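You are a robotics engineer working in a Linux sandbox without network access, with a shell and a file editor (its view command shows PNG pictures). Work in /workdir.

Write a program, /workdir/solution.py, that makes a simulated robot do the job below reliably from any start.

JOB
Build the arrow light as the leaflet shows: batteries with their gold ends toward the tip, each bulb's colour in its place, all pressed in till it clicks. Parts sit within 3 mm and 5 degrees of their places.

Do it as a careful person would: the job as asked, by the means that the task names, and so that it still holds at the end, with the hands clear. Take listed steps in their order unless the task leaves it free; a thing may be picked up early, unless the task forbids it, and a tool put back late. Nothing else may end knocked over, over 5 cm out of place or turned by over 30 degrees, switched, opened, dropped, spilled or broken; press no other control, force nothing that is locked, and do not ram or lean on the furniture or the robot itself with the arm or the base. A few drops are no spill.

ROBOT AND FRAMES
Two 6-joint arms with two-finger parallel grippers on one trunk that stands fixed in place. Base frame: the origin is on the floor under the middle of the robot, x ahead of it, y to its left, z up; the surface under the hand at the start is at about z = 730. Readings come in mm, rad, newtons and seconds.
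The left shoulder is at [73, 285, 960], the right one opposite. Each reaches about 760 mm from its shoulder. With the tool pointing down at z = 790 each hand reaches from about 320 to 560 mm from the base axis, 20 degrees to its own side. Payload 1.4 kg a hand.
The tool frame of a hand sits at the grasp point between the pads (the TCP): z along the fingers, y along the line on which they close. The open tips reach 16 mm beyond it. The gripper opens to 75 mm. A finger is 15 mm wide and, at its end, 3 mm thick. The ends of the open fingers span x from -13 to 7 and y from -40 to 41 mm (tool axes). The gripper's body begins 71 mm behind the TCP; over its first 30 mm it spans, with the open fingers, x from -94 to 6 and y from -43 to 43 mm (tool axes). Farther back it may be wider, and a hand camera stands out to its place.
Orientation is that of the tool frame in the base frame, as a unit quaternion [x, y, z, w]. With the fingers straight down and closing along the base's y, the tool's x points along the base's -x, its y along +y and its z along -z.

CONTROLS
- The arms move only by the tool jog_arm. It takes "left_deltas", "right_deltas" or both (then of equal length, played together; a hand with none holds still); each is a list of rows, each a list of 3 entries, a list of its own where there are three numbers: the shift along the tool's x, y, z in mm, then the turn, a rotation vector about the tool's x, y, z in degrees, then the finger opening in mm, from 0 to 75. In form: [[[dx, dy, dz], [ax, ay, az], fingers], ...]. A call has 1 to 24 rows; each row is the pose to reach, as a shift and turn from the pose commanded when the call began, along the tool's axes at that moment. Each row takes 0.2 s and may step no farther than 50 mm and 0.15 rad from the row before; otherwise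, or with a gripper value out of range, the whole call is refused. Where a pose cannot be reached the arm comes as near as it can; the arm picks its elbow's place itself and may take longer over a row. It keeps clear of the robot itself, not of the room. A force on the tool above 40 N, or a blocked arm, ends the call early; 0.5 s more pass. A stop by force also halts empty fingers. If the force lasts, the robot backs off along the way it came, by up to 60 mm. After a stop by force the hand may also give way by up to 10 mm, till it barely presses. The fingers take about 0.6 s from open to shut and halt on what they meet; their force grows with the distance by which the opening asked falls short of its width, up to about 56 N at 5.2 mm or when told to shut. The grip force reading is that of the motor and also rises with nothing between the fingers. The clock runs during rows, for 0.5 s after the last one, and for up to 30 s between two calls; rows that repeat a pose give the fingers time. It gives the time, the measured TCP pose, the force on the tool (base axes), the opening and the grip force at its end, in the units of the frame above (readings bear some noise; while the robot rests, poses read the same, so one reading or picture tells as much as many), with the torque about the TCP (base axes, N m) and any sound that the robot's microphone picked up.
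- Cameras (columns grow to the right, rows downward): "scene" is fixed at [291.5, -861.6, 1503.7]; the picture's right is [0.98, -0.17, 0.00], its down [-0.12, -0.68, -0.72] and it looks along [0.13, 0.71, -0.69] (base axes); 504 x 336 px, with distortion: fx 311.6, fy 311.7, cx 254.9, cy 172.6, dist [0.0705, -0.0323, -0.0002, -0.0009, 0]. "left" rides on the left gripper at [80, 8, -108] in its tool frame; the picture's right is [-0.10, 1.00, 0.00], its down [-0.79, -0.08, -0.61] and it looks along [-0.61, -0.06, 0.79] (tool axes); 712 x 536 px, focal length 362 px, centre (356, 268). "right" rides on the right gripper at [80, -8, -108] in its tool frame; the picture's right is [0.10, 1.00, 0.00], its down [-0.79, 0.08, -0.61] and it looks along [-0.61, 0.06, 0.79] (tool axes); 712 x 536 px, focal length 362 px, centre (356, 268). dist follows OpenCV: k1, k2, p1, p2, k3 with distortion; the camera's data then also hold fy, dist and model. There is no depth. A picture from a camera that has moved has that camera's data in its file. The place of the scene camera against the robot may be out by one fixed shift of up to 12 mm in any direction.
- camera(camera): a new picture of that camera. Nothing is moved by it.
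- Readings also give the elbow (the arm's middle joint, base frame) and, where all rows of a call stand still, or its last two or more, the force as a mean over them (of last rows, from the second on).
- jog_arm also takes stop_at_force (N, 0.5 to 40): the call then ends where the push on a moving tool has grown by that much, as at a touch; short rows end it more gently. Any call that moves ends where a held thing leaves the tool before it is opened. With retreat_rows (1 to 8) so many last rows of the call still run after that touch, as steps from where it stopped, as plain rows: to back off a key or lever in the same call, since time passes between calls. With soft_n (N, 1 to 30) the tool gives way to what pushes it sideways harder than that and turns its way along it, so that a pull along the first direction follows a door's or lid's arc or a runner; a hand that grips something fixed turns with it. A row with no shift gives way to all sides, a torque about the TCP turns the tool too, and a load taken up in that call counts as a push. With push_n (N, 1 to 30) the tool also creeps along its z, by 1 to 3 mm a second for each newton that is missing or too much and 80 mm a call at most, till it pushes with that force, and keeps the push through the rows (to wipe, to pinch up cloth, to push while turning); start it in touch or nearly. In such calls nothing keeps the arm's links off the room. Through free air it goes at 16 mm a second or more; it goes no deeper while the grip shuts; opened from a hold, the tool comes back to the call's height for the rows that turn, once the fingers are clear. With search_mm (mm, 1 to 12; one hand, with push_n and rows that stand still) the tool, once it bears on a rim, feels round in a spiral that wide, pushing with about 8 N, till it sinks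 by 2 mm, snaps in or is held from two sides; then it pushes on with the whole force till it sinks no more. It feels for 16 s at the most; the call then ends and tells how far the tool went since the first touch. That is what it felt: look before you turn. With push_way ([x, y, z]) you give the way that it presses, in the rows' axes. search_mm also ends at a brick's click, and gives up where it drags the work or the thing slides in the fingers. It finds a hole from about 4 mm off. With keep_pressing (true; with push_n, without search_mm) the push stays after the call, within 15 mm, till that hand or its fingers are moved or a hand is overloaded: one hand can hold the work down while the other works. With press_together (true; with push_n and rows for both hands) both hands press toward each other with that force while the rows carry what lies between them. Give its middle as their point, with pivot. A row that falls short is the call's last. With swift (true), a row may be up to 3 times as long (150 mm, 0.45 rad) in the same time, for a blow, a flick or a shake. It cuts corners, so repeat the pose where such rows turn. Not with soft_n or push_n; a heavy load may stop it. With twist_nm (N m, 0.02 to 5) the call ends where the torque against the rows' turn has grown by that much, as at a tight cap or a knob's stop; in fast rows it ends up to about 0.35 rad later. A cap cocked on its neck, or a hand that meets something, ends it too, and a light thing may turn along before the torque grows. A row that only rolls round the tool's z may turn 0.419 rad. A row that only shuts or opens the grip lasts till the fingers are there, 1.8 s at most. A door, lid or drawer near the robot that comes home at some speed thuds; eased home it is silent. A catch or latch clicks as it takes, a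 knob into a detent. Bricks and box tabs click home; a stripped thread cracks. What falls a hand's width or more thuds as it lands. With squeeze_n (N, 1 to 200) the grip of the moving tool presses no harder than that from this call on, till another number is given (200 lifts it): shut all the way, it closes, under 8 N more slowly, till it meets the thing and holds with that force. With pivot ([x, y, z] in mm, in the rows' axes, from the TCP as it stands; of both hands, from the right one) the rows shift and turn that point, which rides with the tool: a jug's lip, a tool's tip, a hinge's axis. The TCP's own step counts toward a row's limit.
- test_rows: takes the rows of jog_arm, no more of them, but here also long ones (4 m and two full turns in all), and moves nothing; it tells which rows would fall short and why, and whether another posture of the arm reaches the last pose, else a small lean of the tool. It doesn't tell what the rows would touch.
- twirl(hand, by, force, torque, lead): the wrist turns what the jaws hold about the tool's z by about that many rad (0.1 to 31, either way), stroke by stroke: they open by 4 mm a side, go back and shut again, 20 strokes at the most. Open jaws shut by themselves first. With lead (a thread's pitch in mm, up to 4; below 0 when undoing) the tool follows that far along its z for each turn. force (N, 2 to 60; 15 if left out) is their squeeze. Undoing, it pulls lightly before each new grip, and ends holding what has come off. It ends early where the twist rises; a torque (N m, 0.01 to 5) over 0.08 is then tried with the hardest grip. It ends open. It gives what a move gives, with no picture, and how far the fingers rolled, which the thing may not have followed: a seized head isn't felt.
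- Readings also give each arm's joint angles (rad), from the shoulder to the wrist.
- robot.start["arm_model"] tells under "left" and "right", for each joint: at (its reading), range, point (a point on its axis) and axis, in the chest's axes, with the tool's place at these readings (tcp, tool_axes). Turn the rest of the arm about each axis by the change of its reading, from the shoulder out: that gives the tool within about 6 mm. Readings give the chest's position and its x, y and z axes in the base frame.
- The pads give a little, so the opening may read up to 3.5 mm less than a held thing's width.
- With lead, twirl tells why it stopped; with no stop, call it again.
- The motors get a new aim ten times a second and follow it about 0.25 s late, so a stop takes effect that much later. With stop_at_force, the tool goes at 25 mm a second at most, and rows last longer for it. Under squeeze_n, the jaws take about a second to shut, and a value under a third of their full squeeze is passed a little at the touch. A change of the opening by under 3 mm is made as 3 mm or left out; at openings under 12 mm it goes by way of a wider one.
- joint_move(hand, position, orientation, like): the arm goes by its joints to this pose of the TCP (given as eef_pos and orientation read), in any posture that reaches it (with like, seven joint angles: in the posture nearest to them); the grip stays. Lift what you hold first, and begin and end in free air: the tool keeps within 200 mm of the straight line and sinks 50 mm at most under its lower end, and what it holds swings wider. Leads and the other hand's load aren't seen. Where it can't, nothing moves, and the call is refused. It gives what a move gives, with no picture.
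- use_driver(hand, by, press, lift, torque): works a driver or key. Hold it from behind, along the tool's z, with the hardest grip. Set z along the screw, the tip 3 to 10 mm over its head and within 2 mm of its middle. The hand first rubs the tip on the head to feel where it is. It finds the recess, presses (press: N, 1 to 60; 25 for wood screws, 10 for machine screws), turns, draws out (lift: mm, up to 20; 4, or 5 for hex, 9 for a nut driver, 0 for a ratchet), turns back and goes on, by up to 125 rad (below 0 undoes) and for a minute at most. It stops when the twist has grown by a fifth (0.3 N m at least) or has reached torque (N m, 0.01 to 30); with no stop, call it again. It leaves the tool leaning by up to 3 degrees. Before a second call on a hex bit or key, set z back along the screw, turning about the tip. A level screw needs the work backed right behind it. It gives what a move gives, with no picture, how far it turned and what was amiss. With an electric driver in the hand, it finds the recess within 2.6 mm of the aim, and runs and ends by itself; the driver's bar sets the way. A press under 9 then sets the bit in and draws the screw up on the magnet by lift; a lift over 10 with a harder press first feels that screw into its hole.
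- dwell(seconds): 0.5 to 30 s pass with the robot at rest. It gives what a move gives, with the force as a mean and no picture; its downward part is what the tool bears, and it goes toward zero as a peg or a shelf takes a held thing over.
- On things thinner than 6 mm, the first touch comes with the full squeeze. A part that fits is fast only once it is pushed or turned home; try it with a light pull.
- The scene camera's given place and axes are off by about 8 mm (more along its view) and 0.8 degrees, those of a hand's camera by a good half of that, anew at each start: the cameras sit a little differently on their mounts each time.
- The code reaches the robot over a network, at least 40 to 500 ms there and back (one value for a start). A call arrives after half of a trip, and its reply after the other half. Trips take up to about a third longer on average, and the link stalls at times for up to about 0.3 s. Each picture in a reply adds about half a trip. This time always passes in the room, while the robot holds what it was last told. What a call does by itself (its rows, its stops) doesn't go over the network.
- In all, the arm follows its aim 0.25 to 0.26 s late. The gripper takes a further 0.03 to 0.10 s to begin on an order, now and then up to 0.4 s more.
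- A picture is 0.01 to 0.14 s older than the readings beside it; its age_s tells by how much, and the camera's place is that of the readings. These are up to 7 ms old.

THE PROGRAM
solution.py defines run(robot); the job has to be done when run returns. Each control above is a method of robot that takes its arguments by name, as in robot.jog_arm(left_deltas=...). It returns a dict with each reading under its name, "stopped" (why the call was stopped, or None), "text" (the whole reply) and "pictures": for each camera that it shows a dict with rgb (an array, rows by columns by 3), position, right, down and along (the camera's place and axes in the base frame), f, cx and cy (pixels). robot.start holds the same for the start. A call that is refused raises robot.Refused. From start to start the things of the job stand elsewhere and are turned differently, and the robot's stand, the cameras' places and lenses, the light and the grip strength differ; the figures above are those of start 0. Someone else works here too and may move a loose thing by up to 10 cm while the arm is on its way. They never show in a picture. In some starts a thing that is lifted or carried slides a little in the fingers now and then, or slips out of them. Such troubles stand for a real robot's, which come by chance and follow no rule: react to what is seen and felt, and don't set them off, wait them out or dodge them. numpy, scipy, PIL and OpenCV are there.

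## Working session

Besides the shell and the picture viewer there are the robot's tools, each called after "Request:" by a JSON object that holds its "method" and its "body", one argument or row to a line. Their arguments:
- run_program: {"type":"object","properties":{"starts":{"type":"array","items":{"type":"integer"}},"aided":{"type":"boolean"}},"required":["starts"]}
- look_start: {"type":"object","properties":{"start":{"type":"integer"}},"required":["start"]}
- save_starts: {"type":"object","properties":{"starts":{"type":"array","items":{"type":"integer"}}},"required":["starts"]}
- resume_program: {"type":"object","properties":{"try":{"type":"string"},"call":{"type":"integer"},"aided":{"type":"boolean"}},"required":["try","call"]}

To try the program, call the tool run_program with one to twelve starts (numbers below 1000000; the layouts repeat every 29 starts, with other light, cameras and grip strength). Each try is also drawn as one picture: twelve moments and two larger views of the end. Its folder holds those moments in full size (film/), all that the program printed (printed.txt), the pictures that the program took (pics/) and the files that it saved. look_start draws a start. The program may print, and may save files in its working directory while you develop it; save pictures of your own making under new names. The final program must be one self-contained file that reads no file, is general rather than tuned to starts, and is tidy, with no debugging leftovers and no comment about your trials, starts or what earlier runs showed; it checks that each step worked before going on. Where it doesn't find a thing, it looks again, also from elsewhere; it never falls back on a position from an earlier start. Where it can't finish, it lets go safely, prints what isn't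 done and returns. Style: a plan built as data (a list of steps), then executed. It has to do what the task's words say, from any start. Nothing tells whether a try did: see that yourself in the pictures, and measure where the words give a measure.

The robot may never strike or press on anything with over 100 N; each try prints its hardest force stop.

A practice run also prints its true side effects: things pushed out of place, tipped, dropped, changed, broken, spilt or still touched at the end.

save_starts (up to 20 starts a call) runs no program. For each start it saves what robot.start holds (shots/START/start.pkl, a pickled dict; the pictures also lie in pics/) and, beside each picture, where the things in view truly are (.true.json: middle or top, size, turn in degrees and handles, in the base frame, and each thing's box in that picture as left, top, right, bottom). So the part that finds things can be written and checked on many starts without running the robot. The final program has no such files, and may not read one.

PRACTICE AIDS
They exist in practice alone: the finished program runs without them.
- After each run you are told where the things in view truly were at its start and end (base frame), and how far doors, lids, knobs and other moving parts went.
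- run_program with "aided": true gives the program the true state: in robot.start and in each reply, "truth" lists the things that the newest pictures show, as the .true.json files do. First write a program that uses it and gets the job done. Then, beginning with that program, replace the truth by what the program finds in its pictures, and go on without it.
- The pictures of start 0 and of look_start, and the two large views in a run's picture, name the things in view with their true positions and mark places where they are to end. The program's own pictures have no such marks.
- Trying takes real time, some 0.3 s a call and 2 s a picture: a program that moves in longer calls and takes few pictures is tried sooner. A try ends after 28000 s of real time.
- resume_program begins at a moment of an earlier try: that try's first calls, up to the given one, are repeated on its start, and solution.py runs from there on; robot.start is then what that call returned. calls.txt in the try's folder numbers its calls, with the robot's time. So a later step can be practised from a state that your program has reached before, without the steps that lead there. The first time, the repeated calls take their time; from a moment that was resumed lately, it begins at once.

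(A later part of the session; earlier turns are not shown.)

```bash
cd /workdir && wc -l src/*.py && cat src/job.py
```

```text
   235 src/arm.py
   135 src/cal.py
   109 src/dev.py
   666 src/job.py
   138 src/kin.py
   249 src/parts.py
   192 src/plan.py
   178 src/see.py
   119 src/shapes.py
   295 src/vis.py
  2316 total
# ---------------------------------------------------------------- the plan

Step = namedtuple('Step', 'name kind seat')
Step.__doc__ = """One thing to do. seat is the part's pose in the case once it is pressed in."""


def bulb(colour, where, u, v):
    return Step(f'{colour} bulb {where}', colour, pose(p=(u, v, 59.5)))


PLAN = [
    Step('case', 'case', None),
    Step('battery at the tail', 'battery', pose(ry(90), (*CRADLES[0], 21))),
    Step('battery in the middle', 'battery', pose(ry(90), (*CRADLES[1], 21))),
    Step('face', 'face', pose(p=(0, 0, CASE_RIM))),
    Step('knob', 'knob', pose(p=(*SHAFT, 48))),
    Step('plaque', 'plaque', pose(p=(-64.5, 0, 45))),
    bulb('red', 'at the tail', -114.5, -33),
    bulb('red', 'at the neck', -14.5, 33),
    bulb('red', 'on the wing', 49.5, -52),
    bulb('yellow', 'right of the plaque', -64.5, -33),
    bulb('yellow', 'left of the plaque', -64.5, 33),
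    bulb('yellow', 'at the tip', 105.5, 0),
    bulb('blue', 'at the tail', -114.5, 33),
    bulb('blue', 'at the neck', -14.5, -33),
    bulb('blue', 'on the wing', 49.5, 52)]

Fitting = namedtuple('Fitting', 'hands hover entry rest top straddle')
Fitting.__doc__ = """How a kind of part goes in. hover, entry and rest are heights over its seat: for a last look, where it meets
its place, and where it lies till pressed. The fingers press on it top above its middle, straddle apart."""
FITTINGS = {
    'battery': Fitting(('right', 'left'), 50, 14, 6, 5.7, 8),
    'face': Fitting(('left',), 40, 8, 0, None, None),
    'knob': Fitting(('left', 'right'), 38, 11, 1, 10, 8),
    'plaque': Fitting(('right', 'left'), 35, 8, 1, 7, 12),
    **{kind: Fitting(('right', 'left'), 37, 15, 1, 13.3, 12) for kind in COLOUR_CHANNEL}}
WEIGHTS = {'case': 7.4, 'face': 2.6}
CARRY_HEIGHTS = {'case': 92, 'face': 78}
USUAL_GRIPS = {'battery': pose(ry(-90), (PAD_MIDDLE, 0, 10)), 'knob': pose(ry(180), (PAD_MIDDLE, 0, 9)),
               'plaque': pose(ry(180), (PAD_MIDDLE, 0, 10)), **{kind: pose(ry(217), (PAD_MIDDLE, 0, 7)) for kind in COLOUR_CHANNEL}}
SURROUNDINGS = np.vstack([ring(r, 0, 12) for r in (4, 25, 48, 85)])
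SURROUNDINGS_WEIGHT = np.repeat([9, 9, 3, .3], 12)
FINGERTIPS, FLEX = np.array([1., 0, 15.5]), .27
ROUNDS = {  # where each hand looks first: place, distance and turn of the hand
    'left': [(400, 430, 400, -30), (520, 330, 330, 60), (560, 120, 400, -60), (450, 0, 380, 0)],
    'right': [(380, -480, 400, 30), (500, -300, 330, 90), (640, -250, 400, 0), (480, -280, 330, -90), (540, -60, 400, 60), (380, -100, 400, 0)]}
Held = namedtuple('Held', 'part hold G')


def pressings(step, C):
    """The tool's poses, with their costs, from which the fingertips press the step's part into the case at C."""
    fitting = FITTINGS[step.kind]
    yaw, lean = combinations(range(0, 360, 180 if step.kind == 'battery' else 15), (0, -10, 10, 20))
    top = (C @ step.seat)[:3, 3] + (fitting.rest + fitting.top) * UP
    return pinned(C[:3, :3] @ down(yaw, lean), FINGERTIPS, top), (lean / 10) ** 2


def arrow(C, steps):
    """The case at C with the steps' parts in it, as (blocks, pose)."""
    closed = any(step.kind == 'face' for step in steps)
    return [((CLOSED if closed else LARGE['case'][0]).blocks, C)] + [
        (SHAPES[step.kind].blocks, C @ step.seat) for step in steps if step.kind in LYING]


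def working_poses():
    """For all putting in and pressing: the hand, the tool's poses in the case's frame, and their costs."""
    home, found = pose(p=(400, 0, TABLE)), []
    for i, step in enumerate(PLAN):
        if step.kind in LYING:
            ground, fitting = Ground(arrow(home, PLAN[:i])), FITTINGS[step.kind]
            G, flips = USUAL_GRIPS[step.kind], (0, 180) if step.kind in ('battery', 'plaque') else (0,)
            inserts = [placings(step.kind, raised(home @ step.seat, fitting.rest), pose(rz(flip) @ G[:3, :3], G[:3, 3])) for flip in flips]
            for (tools, cost), opening in ((map(np.concatenate, zip(*inserts)), HOLDS[step.kind][0].width + 7),
                                           (pressings(step, home), fitting.straddle)):
                room = np.array([ground.room(X) for X in apply(tools, hand_points(opening))])
                cost = np.where(room < 0, np.inf, cost + 6 / np.maximum(room, 1))
                good = np.flatnonzero(cost < cost.min() + 3)
                good = good[::len(good) // 30 + 1]
                found.append((fitting.hands[0], inv(home) @ tools[good], cost[good] - cost.min()))
    return found


# ---------------------------------------------------------------- doing the job

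class Job:
    """Knows where everything is, and works through the steps."""

    def __init__(self, robot):
        self.sight = Sight()
        self.cal = self.sight.cal
        self.arms = {hand: Arm(robot, hand, self.cal) for hand in SIDE}
        self.arm, self.held, self.face_board, self.bare = self.arms['right'], None, None, None
        self.loose, self.placed, self.clicked = [], [], []
        self.working_poses = working_poses()

    # ------------------------------------------------------------ knowing where things are

    @property
    def case(self):
        return self.cal.thing('case')

    def furniture(self, case=True):
        things = arrow(self.case, self.placed) if case and 'case' in self.cal.height else []
        things += [(LARGE['board'][0].blocks, self.cal.thing('board'))] if 'board' in self.cal.height else []
        return things + ([] if self.face_board is None else [(FACE_BOARD, self.face_board)])

    def ground(self, without=None, case=True):
        return Ground(self.furniture(case) + [(SHAPES[part.kind].blocks, part.T) for part in self.loose if part is not without])

    def use(self, hand):
        """Gives that arm, with the other one out of the way."""
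        if self.arm.hand != hand:
            self.arm.travel(REST[self.arm.hand])
            self.arm = self.arms[hand]
            self.arm.sure = False
        return self.arm

    def look(self):
        """Takes a picture, and follows the case and the bulb board in it."""
        view = self.sight.view(self.arm.hand, self.arm.picture())
        rest, behind_face = view.without(self.fitted()), self.held is not None and self.held.part.kind == 'face'
        if behind_face:
            rest.mask &= cv2.dilate(view.colour('teal').astype(np.uint8), np.ones((5, 5), np.uint8)) == 0
        elif self.held:
            rest = rest.without([(self.blocks(self.held.part.kind), view.tool @ self.held.G)])
        for name in ('case', 'board'):
            self.sight.track(rest, name, 35 if behind_face else 70)
        self.sight.aim(view)
        return view

    def fitted(self):
        return arrow(self.case, self.placed)[1:] if self.placed else []

    @staticmethod
    def blocks(kind):
        return (LARGE['case'][0] if kind == 'case' else SHAPES[kind]).blocks

    def look_at(self, target, distance, **how):
        self.arm.travel(self.arm.viewpoint(target, distance, **how))
        return self.look()

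    def sweep(self, hands):
        """Views of the table from all the places that the hands can look from."""
        for (distance, spin), hand in itertools.product(((330, 0), (260, 60), (280, -60)), hands):
            for x, y in [(330, 60), (520, 60), (660, 200), (500, 260), (330, 260), (230, 350), (380, 480), (560, 480)]:
                try:
                    self.use(hand)
                    yield self.look_at((x, y * SIDE[hand], TABLE), distance, spin=spin * SIDE[hand])
                except Failed:
                    continue

    def note_parts(self, view, around=None):
        """Brings the list of loose parts up to date from the view, or its part round a place; gives those that it shows."""
        def wanted(X, radius=110):
            return around is None or np.linalg.norm((X - around)[:2]) < radius

        def in_full_view(part):
            return view.distance(part.place) < 340 and view.free(view.sees(part.place + ring(20, 0, 6))).all()

        view = view.without(self.fitted())
        found = find_parts(view, {step.kind for step in PLAN[1:] if step not in self.placed}, Ground(self.furniture()), wanted)
        gone = [old for old in self.loose if any(old.overlaps(new) and in_full_view(new) for new in found)
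                or (around is not None and wanted(old.place, 85) and in_full_view(old))]
        self.loose = distinct(found + [old for old in self.loose if old not in gone])
        return [part for part in found if part in self.loose]

    def survey(self):
        """Looks over the table with both hands, which also calibrates them."""
        views = []
        for hand, names in (('left', ('face', 'case')), ('right', ('board', 'case'))):
            arm, shots = self.use(hand), []
            for x, y, distance, spin in ROUNDS[hand]:
                arm.travel(arm.viewpoint((x, y, TABLE), distance, spin))
                shots.append(arm.picture())
            views += self.sight.survey(hand, shots, names)
        if 'face' in self.cal.height:
            self.face_board = raised(self.cal.thing('face'), TABLE - self.cal.height['face'])
        self.bare = bare_table(views)
        for view in views:
            self.note_parts(view)

    def find_case(self):
        """Looks at the case, wherever it is now."""
        if 'case' in self.cal.height:
            for distance, spin in ((290, None), (380, 45), (380, -45)):
                if 'case' in self.look_at(self.case[:3, 3] + 30 * UP, distance, spin=spin).found:
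                    return
        if not any('case' in view.found for view in self.sweep([self.arm.hand] if self.held else ['right', 'left'])):
            raise Lost('the case is not to be seen')

    def find(self, kind):
        """A loose part of that kind, just seen from close by."""
        hands = FITTINGS[kind].hands
        views = self.sweep(hands)
        while True:
            known = [part for part in self.loose if part.kind == kind]
            if known:
                part = min(known, key=lambda p: (p.snags, -p.score))
                self.use(hands[-1] if part.place[1] * SIDE[hands[0]] < -170 else hands[0])
                if part := self.inspect(part):
                    return part
            elif view := next(views, None):
                self.note_parts(view)
            else:
                raise Lost(f'no {kind} is to be seen')

    def inspect(self, part):
        """The part as seen from close by, or None if it is not there."""
        self.loose.remove(part)
        unlike = None
        for distance in (320, 380) if part.kind == 'face' else (215, 260):
            view = self.look_at(part.place, distance, unlike=unlike)
            same = [new for new in self.note_parts(view, part.place) if new.kind == part.kind]
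            if same:
                new = min(same, key=lambda p: np.linalg.norm(p.place - part.place))
                new.snags = part.snags
                return new
            unlike = unit(part.place - view.camera[:3, 3])
        return None

    # ------------------------------------------------------------ taking, carrying and letting go

    def close_on(self, part, grasp):
        """Goes down on the part from above, grips it and checks the grip."""
        arm, hold = self.arm, grasp.hold
        arm.reach(raised(grasp.tool, 24), 8)
        arm.reach(grasp.tool, 5)
        if self.height_over(grasp.tool) > 6.5:
            raise Failed(f'the fingers did not get down round the {part.kind}')
        arm.grip(0)
        self.held = Held(part, hold, pinched(part.kind, hold, inv(arm.pose) @ part.T))
        self.check_grip()
        G = self.held.G
        arm.bear([apply(G, block) for block in self.blocks(part.kind)], WEIGHTS.get(part.kind, 0), apply(G, (-12, 0, 0)))
        self.loose = [other for other in self.loose if other is not part]
        arm.move(raised(grasp.tool, 45), 6)

    def gripping(self):
        width = self.held.hold.width
        return max(width - 5, 1.2) < self.arm.width < width + 4

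    def check_grip(self):
        if not self.gripping():
            raise Failed(f'the {self.held.part.kind} is not in the fingers')

    def feel(self, view):
        """Measures in the view how the part sits in the fingers."""
        self.check_grip()
        part, hold, G = self.held
        view = view.from_tool(self.cal.mount(view.hand), self.arm.width)
        self.held = Held(part, hold, in_hand(view, part.kind, G))

    def let_go(self):
        arm = self.arm
        arm.grip(min(max(arm.width + 8, 12), 75))
        arm.bear()
        self.held = None
        arm.move(raised(arm.pose, 38), 7)

    def way_for(self, arm, kind, P, Q, G):
        """The tool's poses on a way along which the arm can carry a large thing from P to Q, or None."""
        for way in carry_ways(P, Q, TABLE + CARRY_HEIGHTS[kind]):
            if reaches_along(arm, np.concatenate([way, [Q]]) @ inv(G)):
                return way @ inv(G)
        return None

    def bring(self, tool):
        """Takes what the hand holds to that pose of the tool."""
        arm, (part, _, G) = self.arm, self.held
        if part.kind in WEIGHTS and np.linalg.norm((arm.pose @ G - tool @ G)[:2, 3]) > 15:
            way = self.way_for(arm, part.kind, arm.pose @ G, tool @ G, G)
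            if way is None:
                raise Failed(f'no way to carry the {part.kind}')
            arm.move(way[0], 8)
            if trouble := arm.follow(list(arm.joints(way))):
                raise Failed(trouble)
            arm.move(tool, 8)
            arm.sync(arm.aim)
        elif np.linalg.norm(gap(arm.pose, tool) * [50, 50, 50, 1, 1, .5]) < 25 and arm.sure:
            arm.move(tool, 8)
        else:
            arm.travel(tool)
        self.check_grip()

    def put_down(self, tool):
        """Lowers what the hand holds onto the table, and lets go."""
        self.arm.reach(raised(tool, 10), 7)
        self.arm.move(tool, 3)
        self.let_go()

    def recover(self):
        """After a failure: lets go safely of what is held, and takes the hand up."""
        arm = self.arm
        try:
            if not arm.sure:
                arm.ease()
            if self.held and self.gripping():
                arm.move(raised(arm.pose, 25), 6)
                self.set_aside()
            elif self.held:
                self.drop_it()
            elif arm.pose[2, 3] < CLEAR:
                arm.move(raised(arm.pose, 35), 7)
        except Failed:
            if self.held:
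                self.drop_it()

    def drop_it(self):
        """Opens the hand, low over the table if something is in it, and notes where the part should be."""
        arm, (part, _, G) = self.arm, self.held
        place = arm.pose @ G
        try:
            if arm.width > 1.2 and place[2, 3] > TABLE + 35:
< truncated lines 326-384 >
...bda Q: np.linalg.norm(apply(Q - goal, CASE_FOOT)))
        for Q in [goal] + stops[:150]:
            for _, arm, grasp in holds:
                G = inv(grasp.tool) @ C
                if strain(arm, Q @ inv(G), 90) < 2 and self.way_for(arm, 'case', C, Q, G) is not None:
                    self.use(arm.hand).opening = grasp.hold.opening
                    arm.travel(raised(grasp.tool, 55))
                    if 'case' not in self.look().found or np.linalg.norm((self.case - C)[:3, 3]) > 15:
                        return
                    self.close_on(Part('case', self.case), grasp._replace(tool=self.case @ inv(G)))
                    self.bring(raised(Q @ inv(self.held.G), 30))
                    self.put_down(raised(Q @ inv(self.held.G), -3))
                    return self.cal.place('case', Q, 5, 8)
        raise Failed('no way to move the case')

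    # ------------------------------------------------------------ the small parts

    def placing(self, arm, ground, step, G):
        """The best (cost, pose) of the tool for putting in the step's part when it is held as G, or None."""
        fitting = FITTINGS[step.kind]
        tools, cost = placings(step.kind, raised(self.case @ step.seat, fitting.rest), G)
        if step.kind == 'face':
            return cost[0], tools[0]
        if self.held:
            cost = cost + .5 * np.abs(arm.joints(tools) - arm.q).max(1)
        return cheapest(feasible(arm, ground, tools, cost, HOLDS[step.kind][0].width + 7, fitting.hover, 0), 12)

    def direct_grasp(self, arm, ground, step, P, among=12):
        """The best grasp on a part at P with which it can go straight into its place, or None."""
        options = []
        for hold, tools, costs in grasps(HOLDS[step.kind], P):
            fit = suits(step.kind, inv(tools) @ P)
            for cost, tool in itertools.islice(feasible(arm, ground, tools[fit], costs[fit], hold.opening, 45), among):
                if onward := self.placing(arm, ground, step, pinched(step.kind, hold, inv(tool) @ P)):
                    options.append((cost + onward[0], Grasp(hold, tool, cost + onward[0])))
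        return options and cheapest(options, len(options))[1] or None

    def any_grasp(self, arm, part, others=True):
        """The best grasp with which the part can be moved, or None; without others, as if no other part were loose."""
        things = self.furniture() + [(SHAPES[other.kind].blocks, other.T) for other in self.loose if others and other is not part]
        ground = Ground(things + [(STEM_BLOCKS, part.T)] * (part.kind in GLOBES and part.T[2, 2] < .8))
        for least in (1.5, 0):
            options = [(best[0], Grasp(hold, best[1], best[0]))
                       for hold, tools, costs in grasps(HOLDS[part.kind] + SPARE_HOLDS[part.kind], part.T)
                       if (best := cheapest(feasible(arm, ground, tools, costs + toppling(part.kind, inv(tools) @ part.T),
                                                     hold.opening, 35, least, hold.width), 60))]
            if options:
                return cheapest(options)[1]
        return None

    def choose_grasp(self, step, part):
        """The grasp for the part, and whether it takes the part straight to its place."""
        if part.kind == 'face':
            return self.face_grasp(part, self.case), True
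        ground = self.ground(without=part)
        sure_of_it = part.flat or part.kind not in COLOUR_CHANNEL or part.snags
        grasp = self.direct_grasp(self.arm, ground, step, part.T) if sure_of_it else None
        return (grasp, True) if grasp else (self.any_grasp(self.arm, part), False)

    def pick_up(self, step, part):
        """Picks the part up; tells whether it is held so that it can go in."""
        arm = self.arm
        grasp, direct = self.choose_grasp(step, part)
        for _ in range(3):
            if grasp is None:
                break
            arm.opening = grasp.hold.opening
            arm.travel(raised(grasp.tool, 45))
            view, before = self.look(), part.T
            if not refit(view.without(self.fitted()), part, Ground(self.furniture())):
                raise Failed(f'the {part.kind} is not where it was')
            tool = followed(grasp, before, part)
            if np.linalg.norm(gap(grasp.tool, tool) * [50, 50, 50, 1, 1, 1]) < 16 and arm.margin(tool) > .05:
                self.close_on(part, grasp._replace(tool=tool))
                self.feel(self.look())
                return direct
            grasp, direct = self.choose_grasp(step, part)
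        raise Failed(f'no way to take the {part.kind}')

    def set_aside(self, step=None):
        """Lays the part down in the open, if possible so that the next grasp takes it to the step's place."""
        arm, (part, hold, G) = self.arm, self.held
        if part.kind in WEIGHTS:
            self.bring(raised(part.T @ inv(G), 30))
            self.put_down(part.T @ inv(G))
            self.loose += [part] if part.kind == 'face' else []
            return
        ground = self.ground()
        x, y, yaw = combinations(range(250, 431, 30), SIDE[arm.hand] * np.arange(130, 491, 40), range(0, 360, 20))
        spots = pose(rz(yaw), np.c_[x, y, np.full(len(x), TABLE)])
        crowding = (ground.heights(apply(spots, SURROUNDINGS))[-1] > TABLE) @ SURROUNDINGS_WEIGHT
        usual = (spots @ LYING[part.kind]) @ inv(USUAL_GRIPS[part.kind])
        bare = self.bare[tuple(np.round((np.c_[x, y] - GRID[0, 0]) / 5).astype(int).T)]
        cost = crowding + np.minimum(strain(arm, usual, 45), 6) + np.abs(x - 330) / 100 + np.abs(np.abs(y) - 300) / 200
        cost += np.maximum(80 - bare, 0) ** 2 / 200
        options = []
        for i in np.argsort(cost)[:400]:
            P = spots[i] @ LYING[part.kind]
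            if best := cheapest(feasible(arm, ground, *placings(part.kind, P, G), hold.opening, 45, 0), 3):
                onward = step and self.direct_grasp(arm, ground, step, P, 3)
                options.append((cost[i] + best[0] + (onward.cost if onward else 30), best[1], P))
                if len(options) > 60 or sum(option[0] < 30 for option in options) > 8:
                    break
        if not options:
            raise Failed(f'nowhere to lay the {part.kind}')
        _, tool, P = cheapest(options, len(options))
        arm.travel(raised(tool, 35))
        self.feel(self.look())
        tool = pinned(tool[:3, :3], self.held.G[:3, 3], P[:3, 3])
        lowest = min(apply(tool @ self.held.G, block)[:, 2].min() for block in SHAPES[part.kind].blocks)
        self.put_down(raised(tool, TABLE - lowest))
        self.loose.append(Part(part.kind, P, 1000, part.snags))

    def fetch(self, step):
        """Ends with a part for the step in the hand, held so that it can go in."""
        for _ in range(4):
            part = self.find(step.kind)
            try:
                if self.pick_up(step, part):
                    return
            except Failed:
                part.snags += 1
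                raise
            self.set_aside(step)
        raise Failed(f'the {step.kind} does not lie right')

    def look_past_face(self, tool):
        """Looks at the case from beside that pose of the tool, since the face hides it from there."""
        across = unit(turn(tool[:3, :3], self.held.G[:3, 3] * [0, 1, 0]) * [1, 1, 0])
        for beside in pose(p=np.outer((95, 65, -60), across) + 25 * UP) @ tool:
            if np.isfinite(strain(self.arm, beside)) and self.way_for(self.arm, 'face', self.arm.pose @ self.held.G, beside @ self.held.G, self.held.G) is not None:
                self.bring(beside)
                if 'case' in self.look().found:
                    return
        self.find_case()

    def line_up(self, step, ahead, twist):
        """Hovers over the part's place till case and part are seen as expected; gives the tool's pose at rest.

        The aim is off by ahead along the fingers' breadth and by twist degrees."""
        fitting, last = FITTINGS[step.kind], None
        for looks in range(6):
            best = self.placing(self.arm, self.ground(), step, self.held.G)
            if best is None:
                raise Failed(f'the {step.kind} cannot go in as it is held')
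            tool = best[1]
            if last is not None and np.linalg.norm(gap(last, tool) * [40, 40, 40, 1, 1, 1]) < 8:
                point = self.held.G[:3, 3]
                return pinned(rz(twist) @ tool[:3, :3], point, apply(tool, point) + ahead * unit(tool[:3, 0] * [1, 1, 0]))
            if step.kind == 'face' and looks == 0:
                self.look_past_face(raised(tool, fitting.hover))
                continue
            last = tool
            self.bring(raised(tool, fitting.hover - fitting.rest))
            view = self.look()
            self.feel(view)
            if 'case' not in view.found and step.kind != 'face':
                self.find_case()
                last = None
        raise Failed(f'the {step.kind} does not line up')

    def height_over(self, tool):
        """How far the hand is above that pose, allowing for the arm's give."""
        return self.arm.pose[2, 3] - tool[2, 3] + FLEX * max(self.arm.force[2], 0)

    def lower(self, step, tool):
        """Lowers the part to its rest, feeling for the way in if it lands on a rim; tells whether it got there."""
        arm, depth = self.arm, FITTINGS[step.kind].entry - FITTINGS[step.kind].rest
        arm.reach(raised(tool, depth + 7), 5)
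        for height in np.linspace(depth, -2, int(depth / 6) + 2)[1:]:
            arm.move(raised(tool, height), 4)
            if self.height_over(tool) > max(height + 4.5, depth / 2):
                arm.push(9, search_mm=5)
                break
        sunk = self.height_over(tool) < depth / 2
        arm.ease()
        self.cal.loosen('case', .3, 1)
        return sunk

    def put_in(self, step):
        """Puts the held part in its place and lets go."""
        for ahead, twist in ((0, 0), (0, .7), (0, -.7), (3, 0), (-3, 0)):
            clicks = self.arm.clicks
            tool = self.line_up(step, ahead, twist)
            if self.lower(step, tool):
                self.placed.append(step)
                self.clicked += [step] * (self.arm.clicks > clicks)
                self.sight.close(step.kind == 'face' or self.sight.closed)
                return self.let_go()
            self.arm.move(raised(self.arm.pose, 20), 5)
        self.held.part.snags += 1
        raise Failed(f'the {step.kind} does not go in')

    def shows(self, view, step):
        """Whether the view shows the step's part in its place."""
        if step.kind == 'face':
            return 'case' in view.found
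        others = [(SHAPES[other.kind].blocks, self.case @ other.seat) for other in self.placed
                  if other is not step and other.kind in COLOUR_CHANNEL]
        rest = 0 if step in self.clicked else FITTINGS[step.kind].rest
        return is_at(view.without(others), step.kind, raised(self.case @ step.seat, rest))

    def confirm(self, step):
        """Makes sure, from up to three places, that the step's part is in its place."""
        for distance, spin in ((200, None), (230, 60), (230, -60)):
            if self.shows(self.look_at((self.case @ step.seat)[:3, 3], distance + 90 * (step.kind == 'face'), spin=spin), step):
                return
        self.placed.remove(step)
        self.clicked = [other for other in self.clicked if other is not step]
        self.sight.close(PLAN[3] in self.placed)
        self.loose.append(Part(step.kind, raised(self.case @ step.seat, 8), 1000))
        raise Failed(f'the {step.name} is not in its place')

    def press_home(self, step, hard):
        """Presses on the part, harder and harder, till it clicks."""
        fitting = FITTINGS[step.kind]
        arm, seen = self.use(fitting.hands[0]), False
        arm.opening = fitting.straddle
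        for _ in range(3):
            C, ground = self.case, Ground(arrow(self.case, [other for other in self.placed if other is not step]))
            tools, cost = pressings(step, C)
            best = cheapest(feasible(arm, ground, tools, cost + .5 * np.abs(arm.joints(tools) - arm.q).max(1), arm.opening, 30, 0))
            if best is None:
                raise Failed(f'no way to press the {step.kind}')
            arm.travel(raised(best[1], 30))
            view = self.look()
            if 'case' not in view.found:
                self.find_case()
            elif seen := np.linalg.norm((self.case - C)[:3, 3]) < 10:
                break
        if not seen:
            raise Failed('the case is not to be seen')
        tool, clicks = self.case @ inv(C) @ best[1], arm.clicks
        if not self.shows(view, step):
            self.confirm(step)
            arm.travel(raised(tool, 30))
        arm.reach(raised(tool, 9), 5)
        arm.move(raised(tool, 1), 3)
        for force in (6, 11, 16, 20, 24, 27, 30):
            if arm.press(tool, FINGERTIPS, force) or arm.clicks > clicks or abs(self.height_over(tool)) > 7:
                break
        if hard and arm.clicks == clicks and abs(self.height_over(tool)) < 7:
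            arm.push(30)
        self.clicked += [step] * (arm.clicks > clicks)
        arm.ease()
        arm.move(raised(arm.pose, 30), 7)
        self.cal.loosen('case', .3, 1)

    # ------------------------------------------------------------ the steps

    def attempt(self, step):
        if step.kind == 'case':
            if not self.sight.white:
                self.survey()
            return self.place_case()
        if step not in self.placed:
            self.fetch(step)
            self.put_in(step)
        for hard in (False, True, True):
            if step.kind == 'face' or step in self.clicked:
                break
            self.press_home(step, hard)
        self.confirm(step)
        if step.kind != 'face' and step not in self.clicked:
            print(f'The {step.name} is in place and pressed, but no click was heard.')

    def do(self, step):
        """Tries the step till it has worked; tells whether it has."""
        patience = 10
        while patience > 0:
            try:
                self.attempt(step)
                return True
            except Failed as trouble:
                print(f'{step.name}: {trouble}')
                patience -= 5 if isinstance(trouble, Lost) else 1
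                self.recover()
        return False

    def finish(self):
        """Takes both hands away."""
        for arm in (self.arm, self.arms['left' if self.arm.hand == 'right' else 'right']):
            try:
                arm.sure = False
                arm.travel(REST[arm.hand])
            except Failed as trouble:
                print(f'The {arm.hand} hand did not get clear: {trouble}')


def run(robot):
    job = Job(robot)
    done = list(itertools.takewhile(job.do, PLAN))
    job.finish()
    left = [step.name for step in PLAN[len(done):]]
    print('Not done: ' + ', '.join(left) if left else 'The arrow light is built.')
```

```bash
cd /workdir && cat src/plan.py
```

```text
# ---------------------------------------------------------------- planning grasps and places

def box_faces(low, high, step):
    axes = [np.linspace(a, b, int((b - a) / step) + 2) for a, b in zip(low, high)]
    P = np.stack(np.meshgrid(*axes), -1).reshape(-1, 3)
    return P[((P == low) | (P == high)).any(1)]


def finger_points():
    """Points on one finger, whose inner face is at y = 0."""
    back, thick = np.array(FINGER_BACK + [(-45, -62)])[:0:-1], np.array(FINGER_THICK + [(30, -62)])[::-1]
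    return np.array([(x, y, z) for z in (15.5, 13, 10, 6, 2, -3, -8, -14, -20, -28, -36, -44, -52, -60)
                     for x in np.linspace(np.interp(z, back[:, 1], back[:, 0]), 6.3, 5)
                     for y in (0, np.interp(z, thick[:, 1], thick[:, 0]))])


FINGER = finger_points()
PALM = np.vstack([box_faces((-97, -52, -130), (10, 52, -68), 14), box_faces((-20, -68, -100), (10, 68, -62), 14),
                  box_faces((70, -32, -125), (104, 32, -86), 14), HAND[HAND[:, 2] < 0]])


def hand_points(opening):
    finger = FINGER + [0, opening / 2, 0]
    return np.vstack([finger, finger * [1, -1, 1], PALM])


def lowest(tools, opening):
    """The height of the hand's lowest point."""
    tips = [(x, s * (opening / 2 + 2.85), z) for s in (-1, 1) for x, z in FINGER_BACK[:3]]
    return apply(tools, np.vstack([tips, HAND[HAND[:, 2] < 0]]))[..., 2].min(-1)


class Ground:
    """The heights of things that lie on the table, given as (blocks, pose)."""

    CELL, CORNER, MARGINS = 1.5, np.array([60., -900.]), (0, 1.5, 3, 4.5, 6, 9, 15)

    def __init__(self, things):
        heights = np.full((600, 1200), TABLE, np.float32)
        blocks = [apply(T, block) for blocks, T in things for block in blocks]
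        for X in sorted(blocks, key=lambda X: X[:, 2].max()):
            cells = np.round((X[:, :2] - self.CORNER)[:, ::-1] / self.CELL * 8).astype(np.int32)
            cv2.fillConvexPoly(heights, cv2.convexHull(cells), float(X[:, 2].max()), shift=3)
        sizes = [2 * round(margin / self.CELL) + 1 for margin in self.MARGINS]
        self.layers = np.array([cv2.dilate(heights, cv2.getStructuringElement(cv2.MORPH_ELLIPSE, (n, n))) for n in sizes])

    def heights(self, X):
        """For each margin, the greatest height within it of each point."""
        i = np.clip(np.round((np.asarray(X)[..., :2] - self.CORNER) / self.CELL).astype(int), 0, [599, 1199])
        return self.layers[:, i[..., 0], i[..., 1]]

    def room(self, X):
        """How far the points may stray sideways and still be above everything; -1 if they are not."""
        free = (X[:, 2] > self.heights(X) + 1).all(1).sum()
        return self.MARGINS[free - 1] if free else -1


LEANS = (-42, -38, -34, -28, -20, -10, -5, 0, 5, 10, 20, 28, 34, 39, 43, 47)
Hold = namedtuple('Hold', 'point closing width opening pads skews rolls cost leans flips', defaults=((0,), (0,), 0, LEANS, (0, 180)))
Hold.__doc__ = """A way to hold a thing. point and closing are in its own frame; a thing that is round about its z
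and held across has no closing. pads tell where between the fingers the point may lie, best first."""
Grasp = namedtuple('Grasp', 'hold tool cost')
PAD_MIDDLE = -2.


def pads(*depths, x=PAD_MIDDLE):
    return [(x, 0, depth) for depth in depths]


def either_way(*angles):
    return [0] + [s * angle for angle in angles for s in (-1, 1)]


HOLDS = {
    'case': [Hold((-14.5, v, 26), (0, 1, 0), 31.5, 41, pads(2, 5)) for v in (39.25, -39.25)],
    'face': [Hold((u, v, 13), (0, 1, 0), 3, 16, pads(10), cost=abs(u + 10) / 15) for u in (-10, 5, -30, -55) for v in (53.5, -53.5)],
    'battery': [Hold((0, 0, 0), None, 14, opening, pads(9.5, 11, 12.5), either_way(10), either_way(8), cost) for opening, cost in ((27, 0), (21, 4))],
    'plaque': [Hold((u, 0, 0), (0, 1, 0), 28, 42, pads(10, 12, 14), either_way(8), either_way(8), abs(u) / 12) for u in either_way(18, 36)],
    'knob': [Hold((0, 0, 0), None, 21, 34, pads(9, 11, 7) + pads(11, x=1.5))],
    **{kind: [Hold((0, 0, 0), None, 25.7, opening, pads(6, 8, 10), either_way(15, 30), either_way(10, 20), cost) for opening, cost in ((38, 0), (32, 4))]
       for kind in COLOUR_CHANNEL}}
SPARE_BULB_HOLDS = [
    *(Hold((0, 0, 0), None, 25.7, opening, pads(9, 11.5), range(-90, 90, 15), either_way(10, 20, 28, 35, 40, 45), cost) for opening, cost in ((38, 2), (33, 6))),
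    Hold((0, 0, -9), UP, 47, 62, pads(8, 10, 12), cost=6),
    Hold((0, 0, -23), None, 11.2, 25, pads(11, 13, x=3), either_way(10, 20, 30), either_way(8, 16), 7, LEANS[-5:], (0,))]
SPARE_HOLDS = {  # only good for moving a part out of a corner, or in from afar
    'battery': [Hold((0, 0, u), None, 14, opening, pads(11, 12.5) + pads(11, 13, x=3), either_way(10, 20), either_way(8, 16, 24), abs(u) / 5 + cost)
                for opening, cost in ((27, 2), (21, 6)) for u in either_way(15)] + [Hold((0, 0, 0), UP, 50, 64, pads(8, 10, 12) + pads(12, x=3), cost=4)],
    'plaque': [Hold((u, 0, 0), (0, 1, 0), 28, 38, pads(12, 14, x=3), either_way(8, 16), either_way(8), 3 + abs(u) / 12) for u in either_way(20, 40)],
    'knob': [Hold((0, 0, 0), None, 21, 30, pads(11, 13, x=1.5), either_way(12), either_way(10, 20), 4)],
    **{kind: SPARE_BULB_HOLDS for kind in COLOUR_CHANNEL}}


def grasps(holds, P):
    """For each hold on a thing at P: the hold, the tool's poses and their costs."""
    for hold in holds:
        standing = hold.closing is None and abs(P[2, 2]) > .8
        if (hold.closing is UP or hold.point[2] < -20) and abs(P[2, 2]) > .5:
            continue
        y = np.array([0., 1, 0]) if standing else unit(np.cross(UP, P[:3, 2])) if hold.closing is None else P[:3, :3] @ hold.closing
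        x = unit(np.cross(y, UP))
        flip, skew, lean, roll, pad = combinations(range(0, 360, 15) if standing else hold.flips, (0,) if standing else hold.skews,
                                                   hold.leans, (0,) if standing else hold.rolls, range(len(hold.pads)))
        points = np.array(hold.pads)[pad.astype(int)]
        tools = pinned(np.c_[x, y, np.cross(x, y)] @ down(flip + skew, lean, roll), points, apply(P, hold.point))
        crooked = (skew / max(15, skew.max() / 1.5)) ** 2 + (roll / max(9, roll.max() / 3)) ** 2 + (lean / 32) ** 2
        yield hold, tools, hold.cost + crooked + np.linalg.norm(points - hold.pads[0], axis=1) / 2


def backed(tool, distance):
    """The tool's pose drawn back as steeply as it can be without the fingers moving sideways."""
    return pose(tool[:3, :3], tool[:3, 3] + distance * unit(UP - tool[:3, 1] * tool[2, 1]))


def pinched(kind, hold, G):
    """The thing's pose in the tool, G, once the pads have centred it and turned it flat to themselves."""
    y, axis = np.array([0., 1, 0]), G[:3, 2]
    closing = unit(y - axis * axis[1]) if hold.closing is None else G[:3, :3] @ hold.closing
    R = G[:3, :3] if kind in GLOBES and hold.closing is None else onto(closing * np.sign(closing[1]), y) @ G[:3, :3]
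    return pinned(R, hold.point, apply(G, hold.point) * [1, 0, 1])


def strain(arm, tools, rise=30):
    """A cost for the joints' nearness to their limits at and above the poses; infinite out of reach."""
    margin = np.minimum(arm.margin(tools), arm.margin(raised(tools, rise)))
    return np.where((margin > .09) & in_room(tools), 3 * np.clip(1 - margin / .4, 0, 1) ** 2, np.inf)


def feasible(arm, ground, tools, cost, opening, rise=30, least=1.5, width=None):
    """The poses that the arm reaches with room for its hand, as (cost, pose), about the cheapest first.

    With the width to which the fingers will close, a finger may have to rest on the table while they are open."""
    dip = np.maximum(0, TABLE + 1.01 - lowest(tools, opening))
    clear = dip == 0 if width is None else lowest(tools, width) > TABLE
    cost, points = np.where(clear, cost + dip + strain(arm, tools, rise), np.inf), hand_points(opening)
    for i in np.argsort(cost)[:np.isfinite(cost).sum()]:
        room = ground.room(apply(tools[i], points) + dip[i] * UP)
        if room >= least:
            yield cost[i] + 6 / max(room, 1), tools[i]


def cheapest(options, among=25):
    """The cheapest of the first few options, which begin with their cost; None if there are none."""
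    return min(itertools.islice(options, among), key=lambda option: option[0], default=None)


def placings(kind, P, G):
    """The tool's poses, with their costs, that put a thing held as G at P or as good as."""
    spins = np.arange(0, 360, 6) if kind in ROUND else np.zeros(1)
    tools = P @ pose(rz(spins)) @ inv(G)
    return tools, 12 * tools[:, 2, 1] ** 2 + 4 * (1 + tools[:, 2, 2])


def suits(kind, G):
    """Whether a part that is held as G can go into its place."""
    x, y, z = -G[..., 0, 2], -G[..., 1, 2], -G[..., 2, 2]
    if kind == 'battery':
        return (np.abs(y) < .1) & (np.abs(z) < .22) & (np.abs(G[..., 0, 3] - PAD_MIDDLE) < 6)
    slant = np.degrees(np.arctan2(x, z))
    if kind in COLOUR_CHANNEL:
        return (np.abs(y) < .2) & (slant > 22) & (slant < 48)
    return (np.abs(y) < .2) & (np.abs(slant) < (50 if kind == 'knob' else 30))


def toppling(kind, G):
    """A cost for how far from upright a knob that is held as G would have to be put down."""
    return np.maximum(0, np.degrees(np.arccos(np.clip(-G[..., 2, 2], -1, 1))) - 35) / 4 * (kind == 'knob')


def followed(grasp, before, part):
    """The grasp's tool pose, shifted and swung as the part has been since it was at before."""
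    axis = 2 if part.kind in ROUND else 0
    swing = heading(part.T[:2, axis]) - heading(before[:2, axis]) if abs(before[2, axis]) < .8 else 0
    point = apply(inv(grasp.tool) @ before, grasp.hold.point)
    return pinned(rz(swing) @ grasp.tool[:3, :3], point, apply(part.T, grasp.hold.point))


def carry_ways(P, Q, height):
    """Both ways round for a large flat thing from P to Q at that height; it turns where nothing is near."""
    first, last = heading(P[:2, 0]), heading(Q[:2, 0])
    short = (last - first + 180) % 360 - 180
    for swing in (short, short - 360 * np.sign(short)):
        a, b = ([np.clip(T[0, 3], 345, 520) if abs(swing) > 8 else T[0, 3], T[1, 3]] for T in (P, Q))
        keys = np.array([[*P[:2, 3], 0], [*a, 0], [*b, swing], [*Q[:2, 3], swing]])
        run = np.r_[0, np.cumsum(np.linalg.norm(np.diff(keys, axis=0) * [1, 1, 4], axis=1) + 1e-6)]
        x, y, yaw = (np.interp(np.linspace(0, run[-1], int(run[-1] / 22) + 2), run, key) for key in keys.T)
        yield pose(rz(first + yaw), np.c_[x, y, np.full(len(x), height)])


def reaches_along(arm, tools):
    """Whether the arm can follow the poses without a jump."""
    return arm.margin(tools).min() > .07 and np.abs(np.diff(arm.joints(tools), axis=0)).max() < .6
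```

```bash
cd /workdir && cat src/arm.py
```

```text
# ---------------------------------------------------------------- moving an arm

STIFFNESS = np.array([80., 80, 80, 10, 10, 10])
LAG = np.array([7.5, 20, 14, 23, 16.5, 13]) / 1000
HAND = np.array([(x, s * y, z) for s in (-1, 1) for x, y, z in
                 [(0, 24, 16), (-96, 50, -68), (10, 66, -66), (-96, 60, -190), (78, 32, -80), (114, 32, -108), (100, 32, -140)]])
CLEAR = TABLE + 90
STAND_FRONT, STAND_UNDER, STAND_TOP, LEAFLET = 182., 815., 925., 680.
REST = {'left': pose(down(40), [230, 470, 960]), 'right': pose(down(-40), [230, -470, 960])}


class Failed(Exception):
    """A move or a step did not work out."""


class Lost(Failed):
    """A thing was not found anywhere on the table."""


def camera_pose(picture):
    axes = np.array([picture['right'], picture['down'], picture['along']]).T
    return pose(Rot.from_matrix(axes).as_matrix(), picture['position'])


def in_room(T, floor=TABLE - 20):
    """Whether the hand is above floor and off the robot's stand, and its body short of the leaflet."""
    x, y, z = np.moveaxis(apply(T, HAND), -1, 0)
    return ((z > floor) & ((x > STAND_FRONT) | (z > STAND_TOP)) & ((x < LEAFLET) | (y < -200) | (HAND[:, 2] > 0))).all(-1)


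class Arm:
    """Drives one soft arm by joint angles, leading each joint by the lag that friction causes."""

    def __init__(self, robot, hand, calibration):
        self.robot, self.hand, self.cal = robot, hand, calibration
        self.opening, self.aim, self.sure, self.clicks = 75., None, False, 0
        self.trim = np.array([np.zeros(6), np.zeros(6), [0, -.009, -.005, 0, 0, 0]])
        self.bear()
        self.take(robot.start)
        self.bracket = inv(fk(hand, self.q)) @ camera_pose(robot.start['pictures'][hand])

    def bear(self, points=(), weight=0., centre=(0, 0, 0)):
        """Notes what the hand carries, in the tool's frame."""
        self.bulk, self.burden = np.vstack([HAND, *points]), (weight, centre)

    def take(self, reply):
        self.reply = reply
        self.clicks += 'snap' in str(reply.get('heard'))
        read = pose(Rot.from_quat(reply[self.hand + '_orientation']).as_matrix(), reply[self.hand + '_eef_pos'])
        self.q = ik(self.hand, read)
        self.width, self.force = reply[self.hand + '_gripper_width'], np.array(reply[self.hand + '_ft_force'])

    def picture(self):
        """Takes a picture; its camera's place is also the freshest reading of the joints."""
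        picture = self.robot.camera(camera=self.hand)['pictures'][self.hand]
        self.q = ik(self.hand, camera_pose(picture) @ inv(self.bracket))
        return picture, self.q, self.width

    def at(self, q):
        return self.cal.tool(self.hand, q)

    @property
    def pose(self):
        return self.at(self.q)

    def joints(self, T):
        return self.cal.joints(self.hand, T)

    def margin(self, T):
        """How far the joints are from their limits, and the elbow from straight, with the tool at T."""
        q = self.joints(T)
        return np.minimum(np.minimum(q - LIM[:, 0], LIM[:, 1] - q).min(-1), q[..., 2] - .45)

    def sync(self, q=None):
        """Tells the arm an absolute aim, from which later rows count."""
        q = np.clip(self.q if q is None else q, LIM[:, 0] + .06, LIM[:, 1] - .06)
        T = fk(self.hand, q)
        try:
            self.take(self.robot.joint_move(hand=self.hand, position=T[:3, 3].tolist(), like=np.insert(q, 2, 0).tolist(),
                                            orientation=Rot.from_matrix(T[:3, :3]).as_quat().tolist()))
        except self.robot.Refused:
            self.aim = self.q if self.aim is None else self.aim
            return False
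        self.aim, self.sure = (self.q, False) if self.reply['stopped'] else (q, True)
        return self.sure

    def jog(self, steps, **options):
        """Sends rows of turns and shifts; gives why the arm did not get to their end, or None."""
        rows = [[s[3:].tolist(), np.degrees(s[:3]).tolist(), float(self.opening)] for s in steps]
        try:
            self.take(self.robot.jog_arm(**{self.hand + '_deltas': rows}, **options))
        except self.robot.Refused as refusal:
            return str(refusal)
        return self.reply['stopped'] or ('out of reach' if 'out of reach' in self.reply['text'] else None)

    def play(self, aims):
        """Goes through the joint aims; gives why the arm did not get to their end, or None."""
        path, last = [], self.aim
        for q in aims:
            q = np.clip(q, LIM[:, 0] + .055, LIM[:, 1] - .055)
            step = gap(fk(self.hand, last), fk(self.hand, q))
            n = int(max(np.linalg.norm(step[:3]) / .135, np.linalg.norm(step[3:]) / 44)) + 1
            path += [last + (q - last) * (i + 1) / n for i in range(n)]
            last = q
        while path:
            part, path = path[:24], path[24:]
            trouble = self.jog([gap(fk(self.hand, self.aim), fk(self.hand, q)) for q in part])
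            if trouble:
                self.aim, self.sure = self.q, False
                return trouble
            self.aim = part[-1]
        return None

    def lead(self, q, way):
        """How far each joint's aim has to be ahead of q as it moves that way (1, -1 or 0); friction grows with the load."""
        sag, lag = self.sag(q), LAG.copy()
        lag[1] *= np.linalg.norm(fk(self.hand, q)[:2, 3] - [60, 300 * SIDE[self.hand]]) / 350
        return sag + way * (lag + .55 * np.abs(sag)) + self.trim[way, range(6)]

    def follow(self, path, hold=1):
        """Follows joint angles, each joint led in the way that it moves."""
        aims, last, way = [], self.q, np.zeros(6, int)
        for q in path:
            moving = np.abs(q - last) > .0015
            way, last = np.where(moving, np.sign(q - last), way).astype(int), np.where(moving, q, last)
            aims.append(q + self.lead(q, way))
        return self.play(aims + aims[-1:] * hold)

    def line(self, start, end, step):
        """Joint angles along the straight way between two poses of the tool."""
        d = gap(start, end)
        n = int(max(np.linalg.norm(d[3:]), np.linalg.norm(d[:3]) * 220) / step) + 1
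        way = np.array([nudge(start, d * (i + 1) / n) for i in range(n)])
        if self.margin(way).min() < -.1:
            raise Failed('out of reach')
        return list(self.joints(way))

    def move(self, T, step=20.):
        """Goes straight to T, step mm a row."""
        trouble = self.follow(self.line(self.pose, T, step), 2)
        if trouble:
            raise Failed(trouble)

    def reach(self, T, step):
        """Goes straight to T and makes up for a miss, learning from it, unless the hand bears on something."""
        for _ in range(3):
            start = self.q
            self.move(T, step)
            if self.force[2] > 3.5:
                return
            moved = np.where(np.abs(self.q - start) > .003, np.sign(self.q - start), 0).astype(int)
            self.trim[moved, range(6)] += .7 * np.clip(self.joints(T) - self.q, -.015, .015) * np.abs(moved)
            self.trim = np.clip(self.trim, -.016, .016)
            if np.linalg.norm((self.pose - T)[:3, 3]) < 2 + self.burden[0] / 3:
                return

    def above(self, q):
        """q, or the joint angles nearby at which the hand and its load clear all things."""
        T = self.at(q)
        x, _, z = apply(T, self.bulk).T
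        lack = (np.interp(x, [STAND_FRONT - 22, STAND_FRONT], [STAND_TOP, CLEAR]) - z).max()
        if lack <= 0:
            return q
        inward = unit([60 - T[0, 3], 300 * SIDE[self.hand] - T[1, 3], 0])
        choices = pose(T[:3, :3], T[:3, 3] + lack * UP + np.outer([0, 10, 20, 40, 60], inward))
        return self.joints(choices[np.minimum(self.margin(choices), .03).argmax()])

    def travel(self, T):
        """Goes up, across and down to T."""
        if self.margin(T) < .02:
            raise Failed('out of reach')
        if not self.sure:
            if self.aim is not None:
                self.play([self.above(self.q)])
            self.sync()
        goal = self.joints(T)
        a, b = self.above(self.q), self.above(goal)
        n = int(max(np.abs(b - a) / [.085, .1, .1, .12, .12, .12])) + 1
        rise = [] if a is self.q else self.line(self.pose, self.at(a), 25)
        fall = [] if b is goal else self.line(self.at(b), T, 20)
        trouble = self.follow(rise + [self.above(a + (b - a) * (i + 1) / n) for i in range(n)] + fall)
        if trouble == 'out of reach' and self.sync(b):
            trouble = self.follow(self.line(self.pose, T, 20))
        if trouble:
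            raise Failed(trouble)
        self.sync(self.aim)

    def grip(self, opening):
        self.opening = opening
        self.play([self.aim] * 4)

    def load(self, force, point, q):
        """The lead of the joints that pushes down with force at a point of the tool."""
        T, J = fk(self.hand, q + self.cal.offset(self.hand), True)
        return J.T @ np.r_[-UP, np.cross(T[:3, :3] @ point, -UP)] * force / 1000 / STIFFNESS

    def sag(self, q):
        """The lead that bears what the hand carries."""
        return -self.load(*self.burden, q)

    def press(self, T, point, force):
        """Presses down with a point of the tool, on the vertical through the pose T."""
        T = raised(T, self.pose[2, 3] - T[2, 3])
        q, lower = self.joints(T), self.joints(raised(T, -2))
        return self.play([q + self.load(force, point, q) + self.sag(q) + .8 * LAG * np.sign(lower - q)] * 3)

    def push(self, force, **search):
        """Lets the robot's own force control push down, and feel round for a hole if so told."""
        way = fk(self.hand, self.q + self.cal.offset(self.hand))[:3, :3].T @ -UP
        self.jog(np.zeros((3, 6)), push_n=force, push_way=way.tolist(), **search)
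        self.aim, self.sure = self.q, False

    def ease(self):
        """Stops pressing."""
        if self.sure:
            self.play([self.q + self.sag(self.q)] * 2)
        else:
            self.sync(self.q + self.sag(self.q))

    def viewpoint(self, target, distance, spin=None, unlike=None):
        """A tool pose from which the camera sees target ahead of the fingers.

        spin is the wanted turn of the hand, unlike a direction of view from which to keep away."""
        target = np.asarray(target, float)
        lean, roll, twist, far = combinations((-10, 0, 10, 20, 30, 40, 50), (-15, 0, 15), range(-90, 91, 30), (1, 1.25, 1.6))
        R = rz(heading(target[:2] - [60, 300 * SIDE[self.hand]])) @ ry(-lean) @ rx(roll) @ down(twist)
        sight = ry(-19)[:, 2]
        T = pinned(R, self.cal.mount(self.hand)[:3, 3] + np.outer(far * distance, sight), target)
        cost = 3 * np.arccos(-(R @ sight)[:, 2]) ** 2 + 4 * (far - 1) + .25 * np.abs(self.joints(T) - self.q).max(1)
        cost += 0 if spin is None else np.abs(twist - spin) / 30
        cost += 0 if unlike is None else 8 * np.maximum(0, .5 - np.arccos(np.minimum(1, R @ sight @ unlike)))
        cost[(self.margin(T) < .16) | ~in_room(T) | (apply(T, self.bulk)[..., 2].min(1) < CLEAR - 5)] = np.inf
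        if np.isinf(cost.min()):
            raise Failed('no place to look from')
        return T[cost.argmin()]
```

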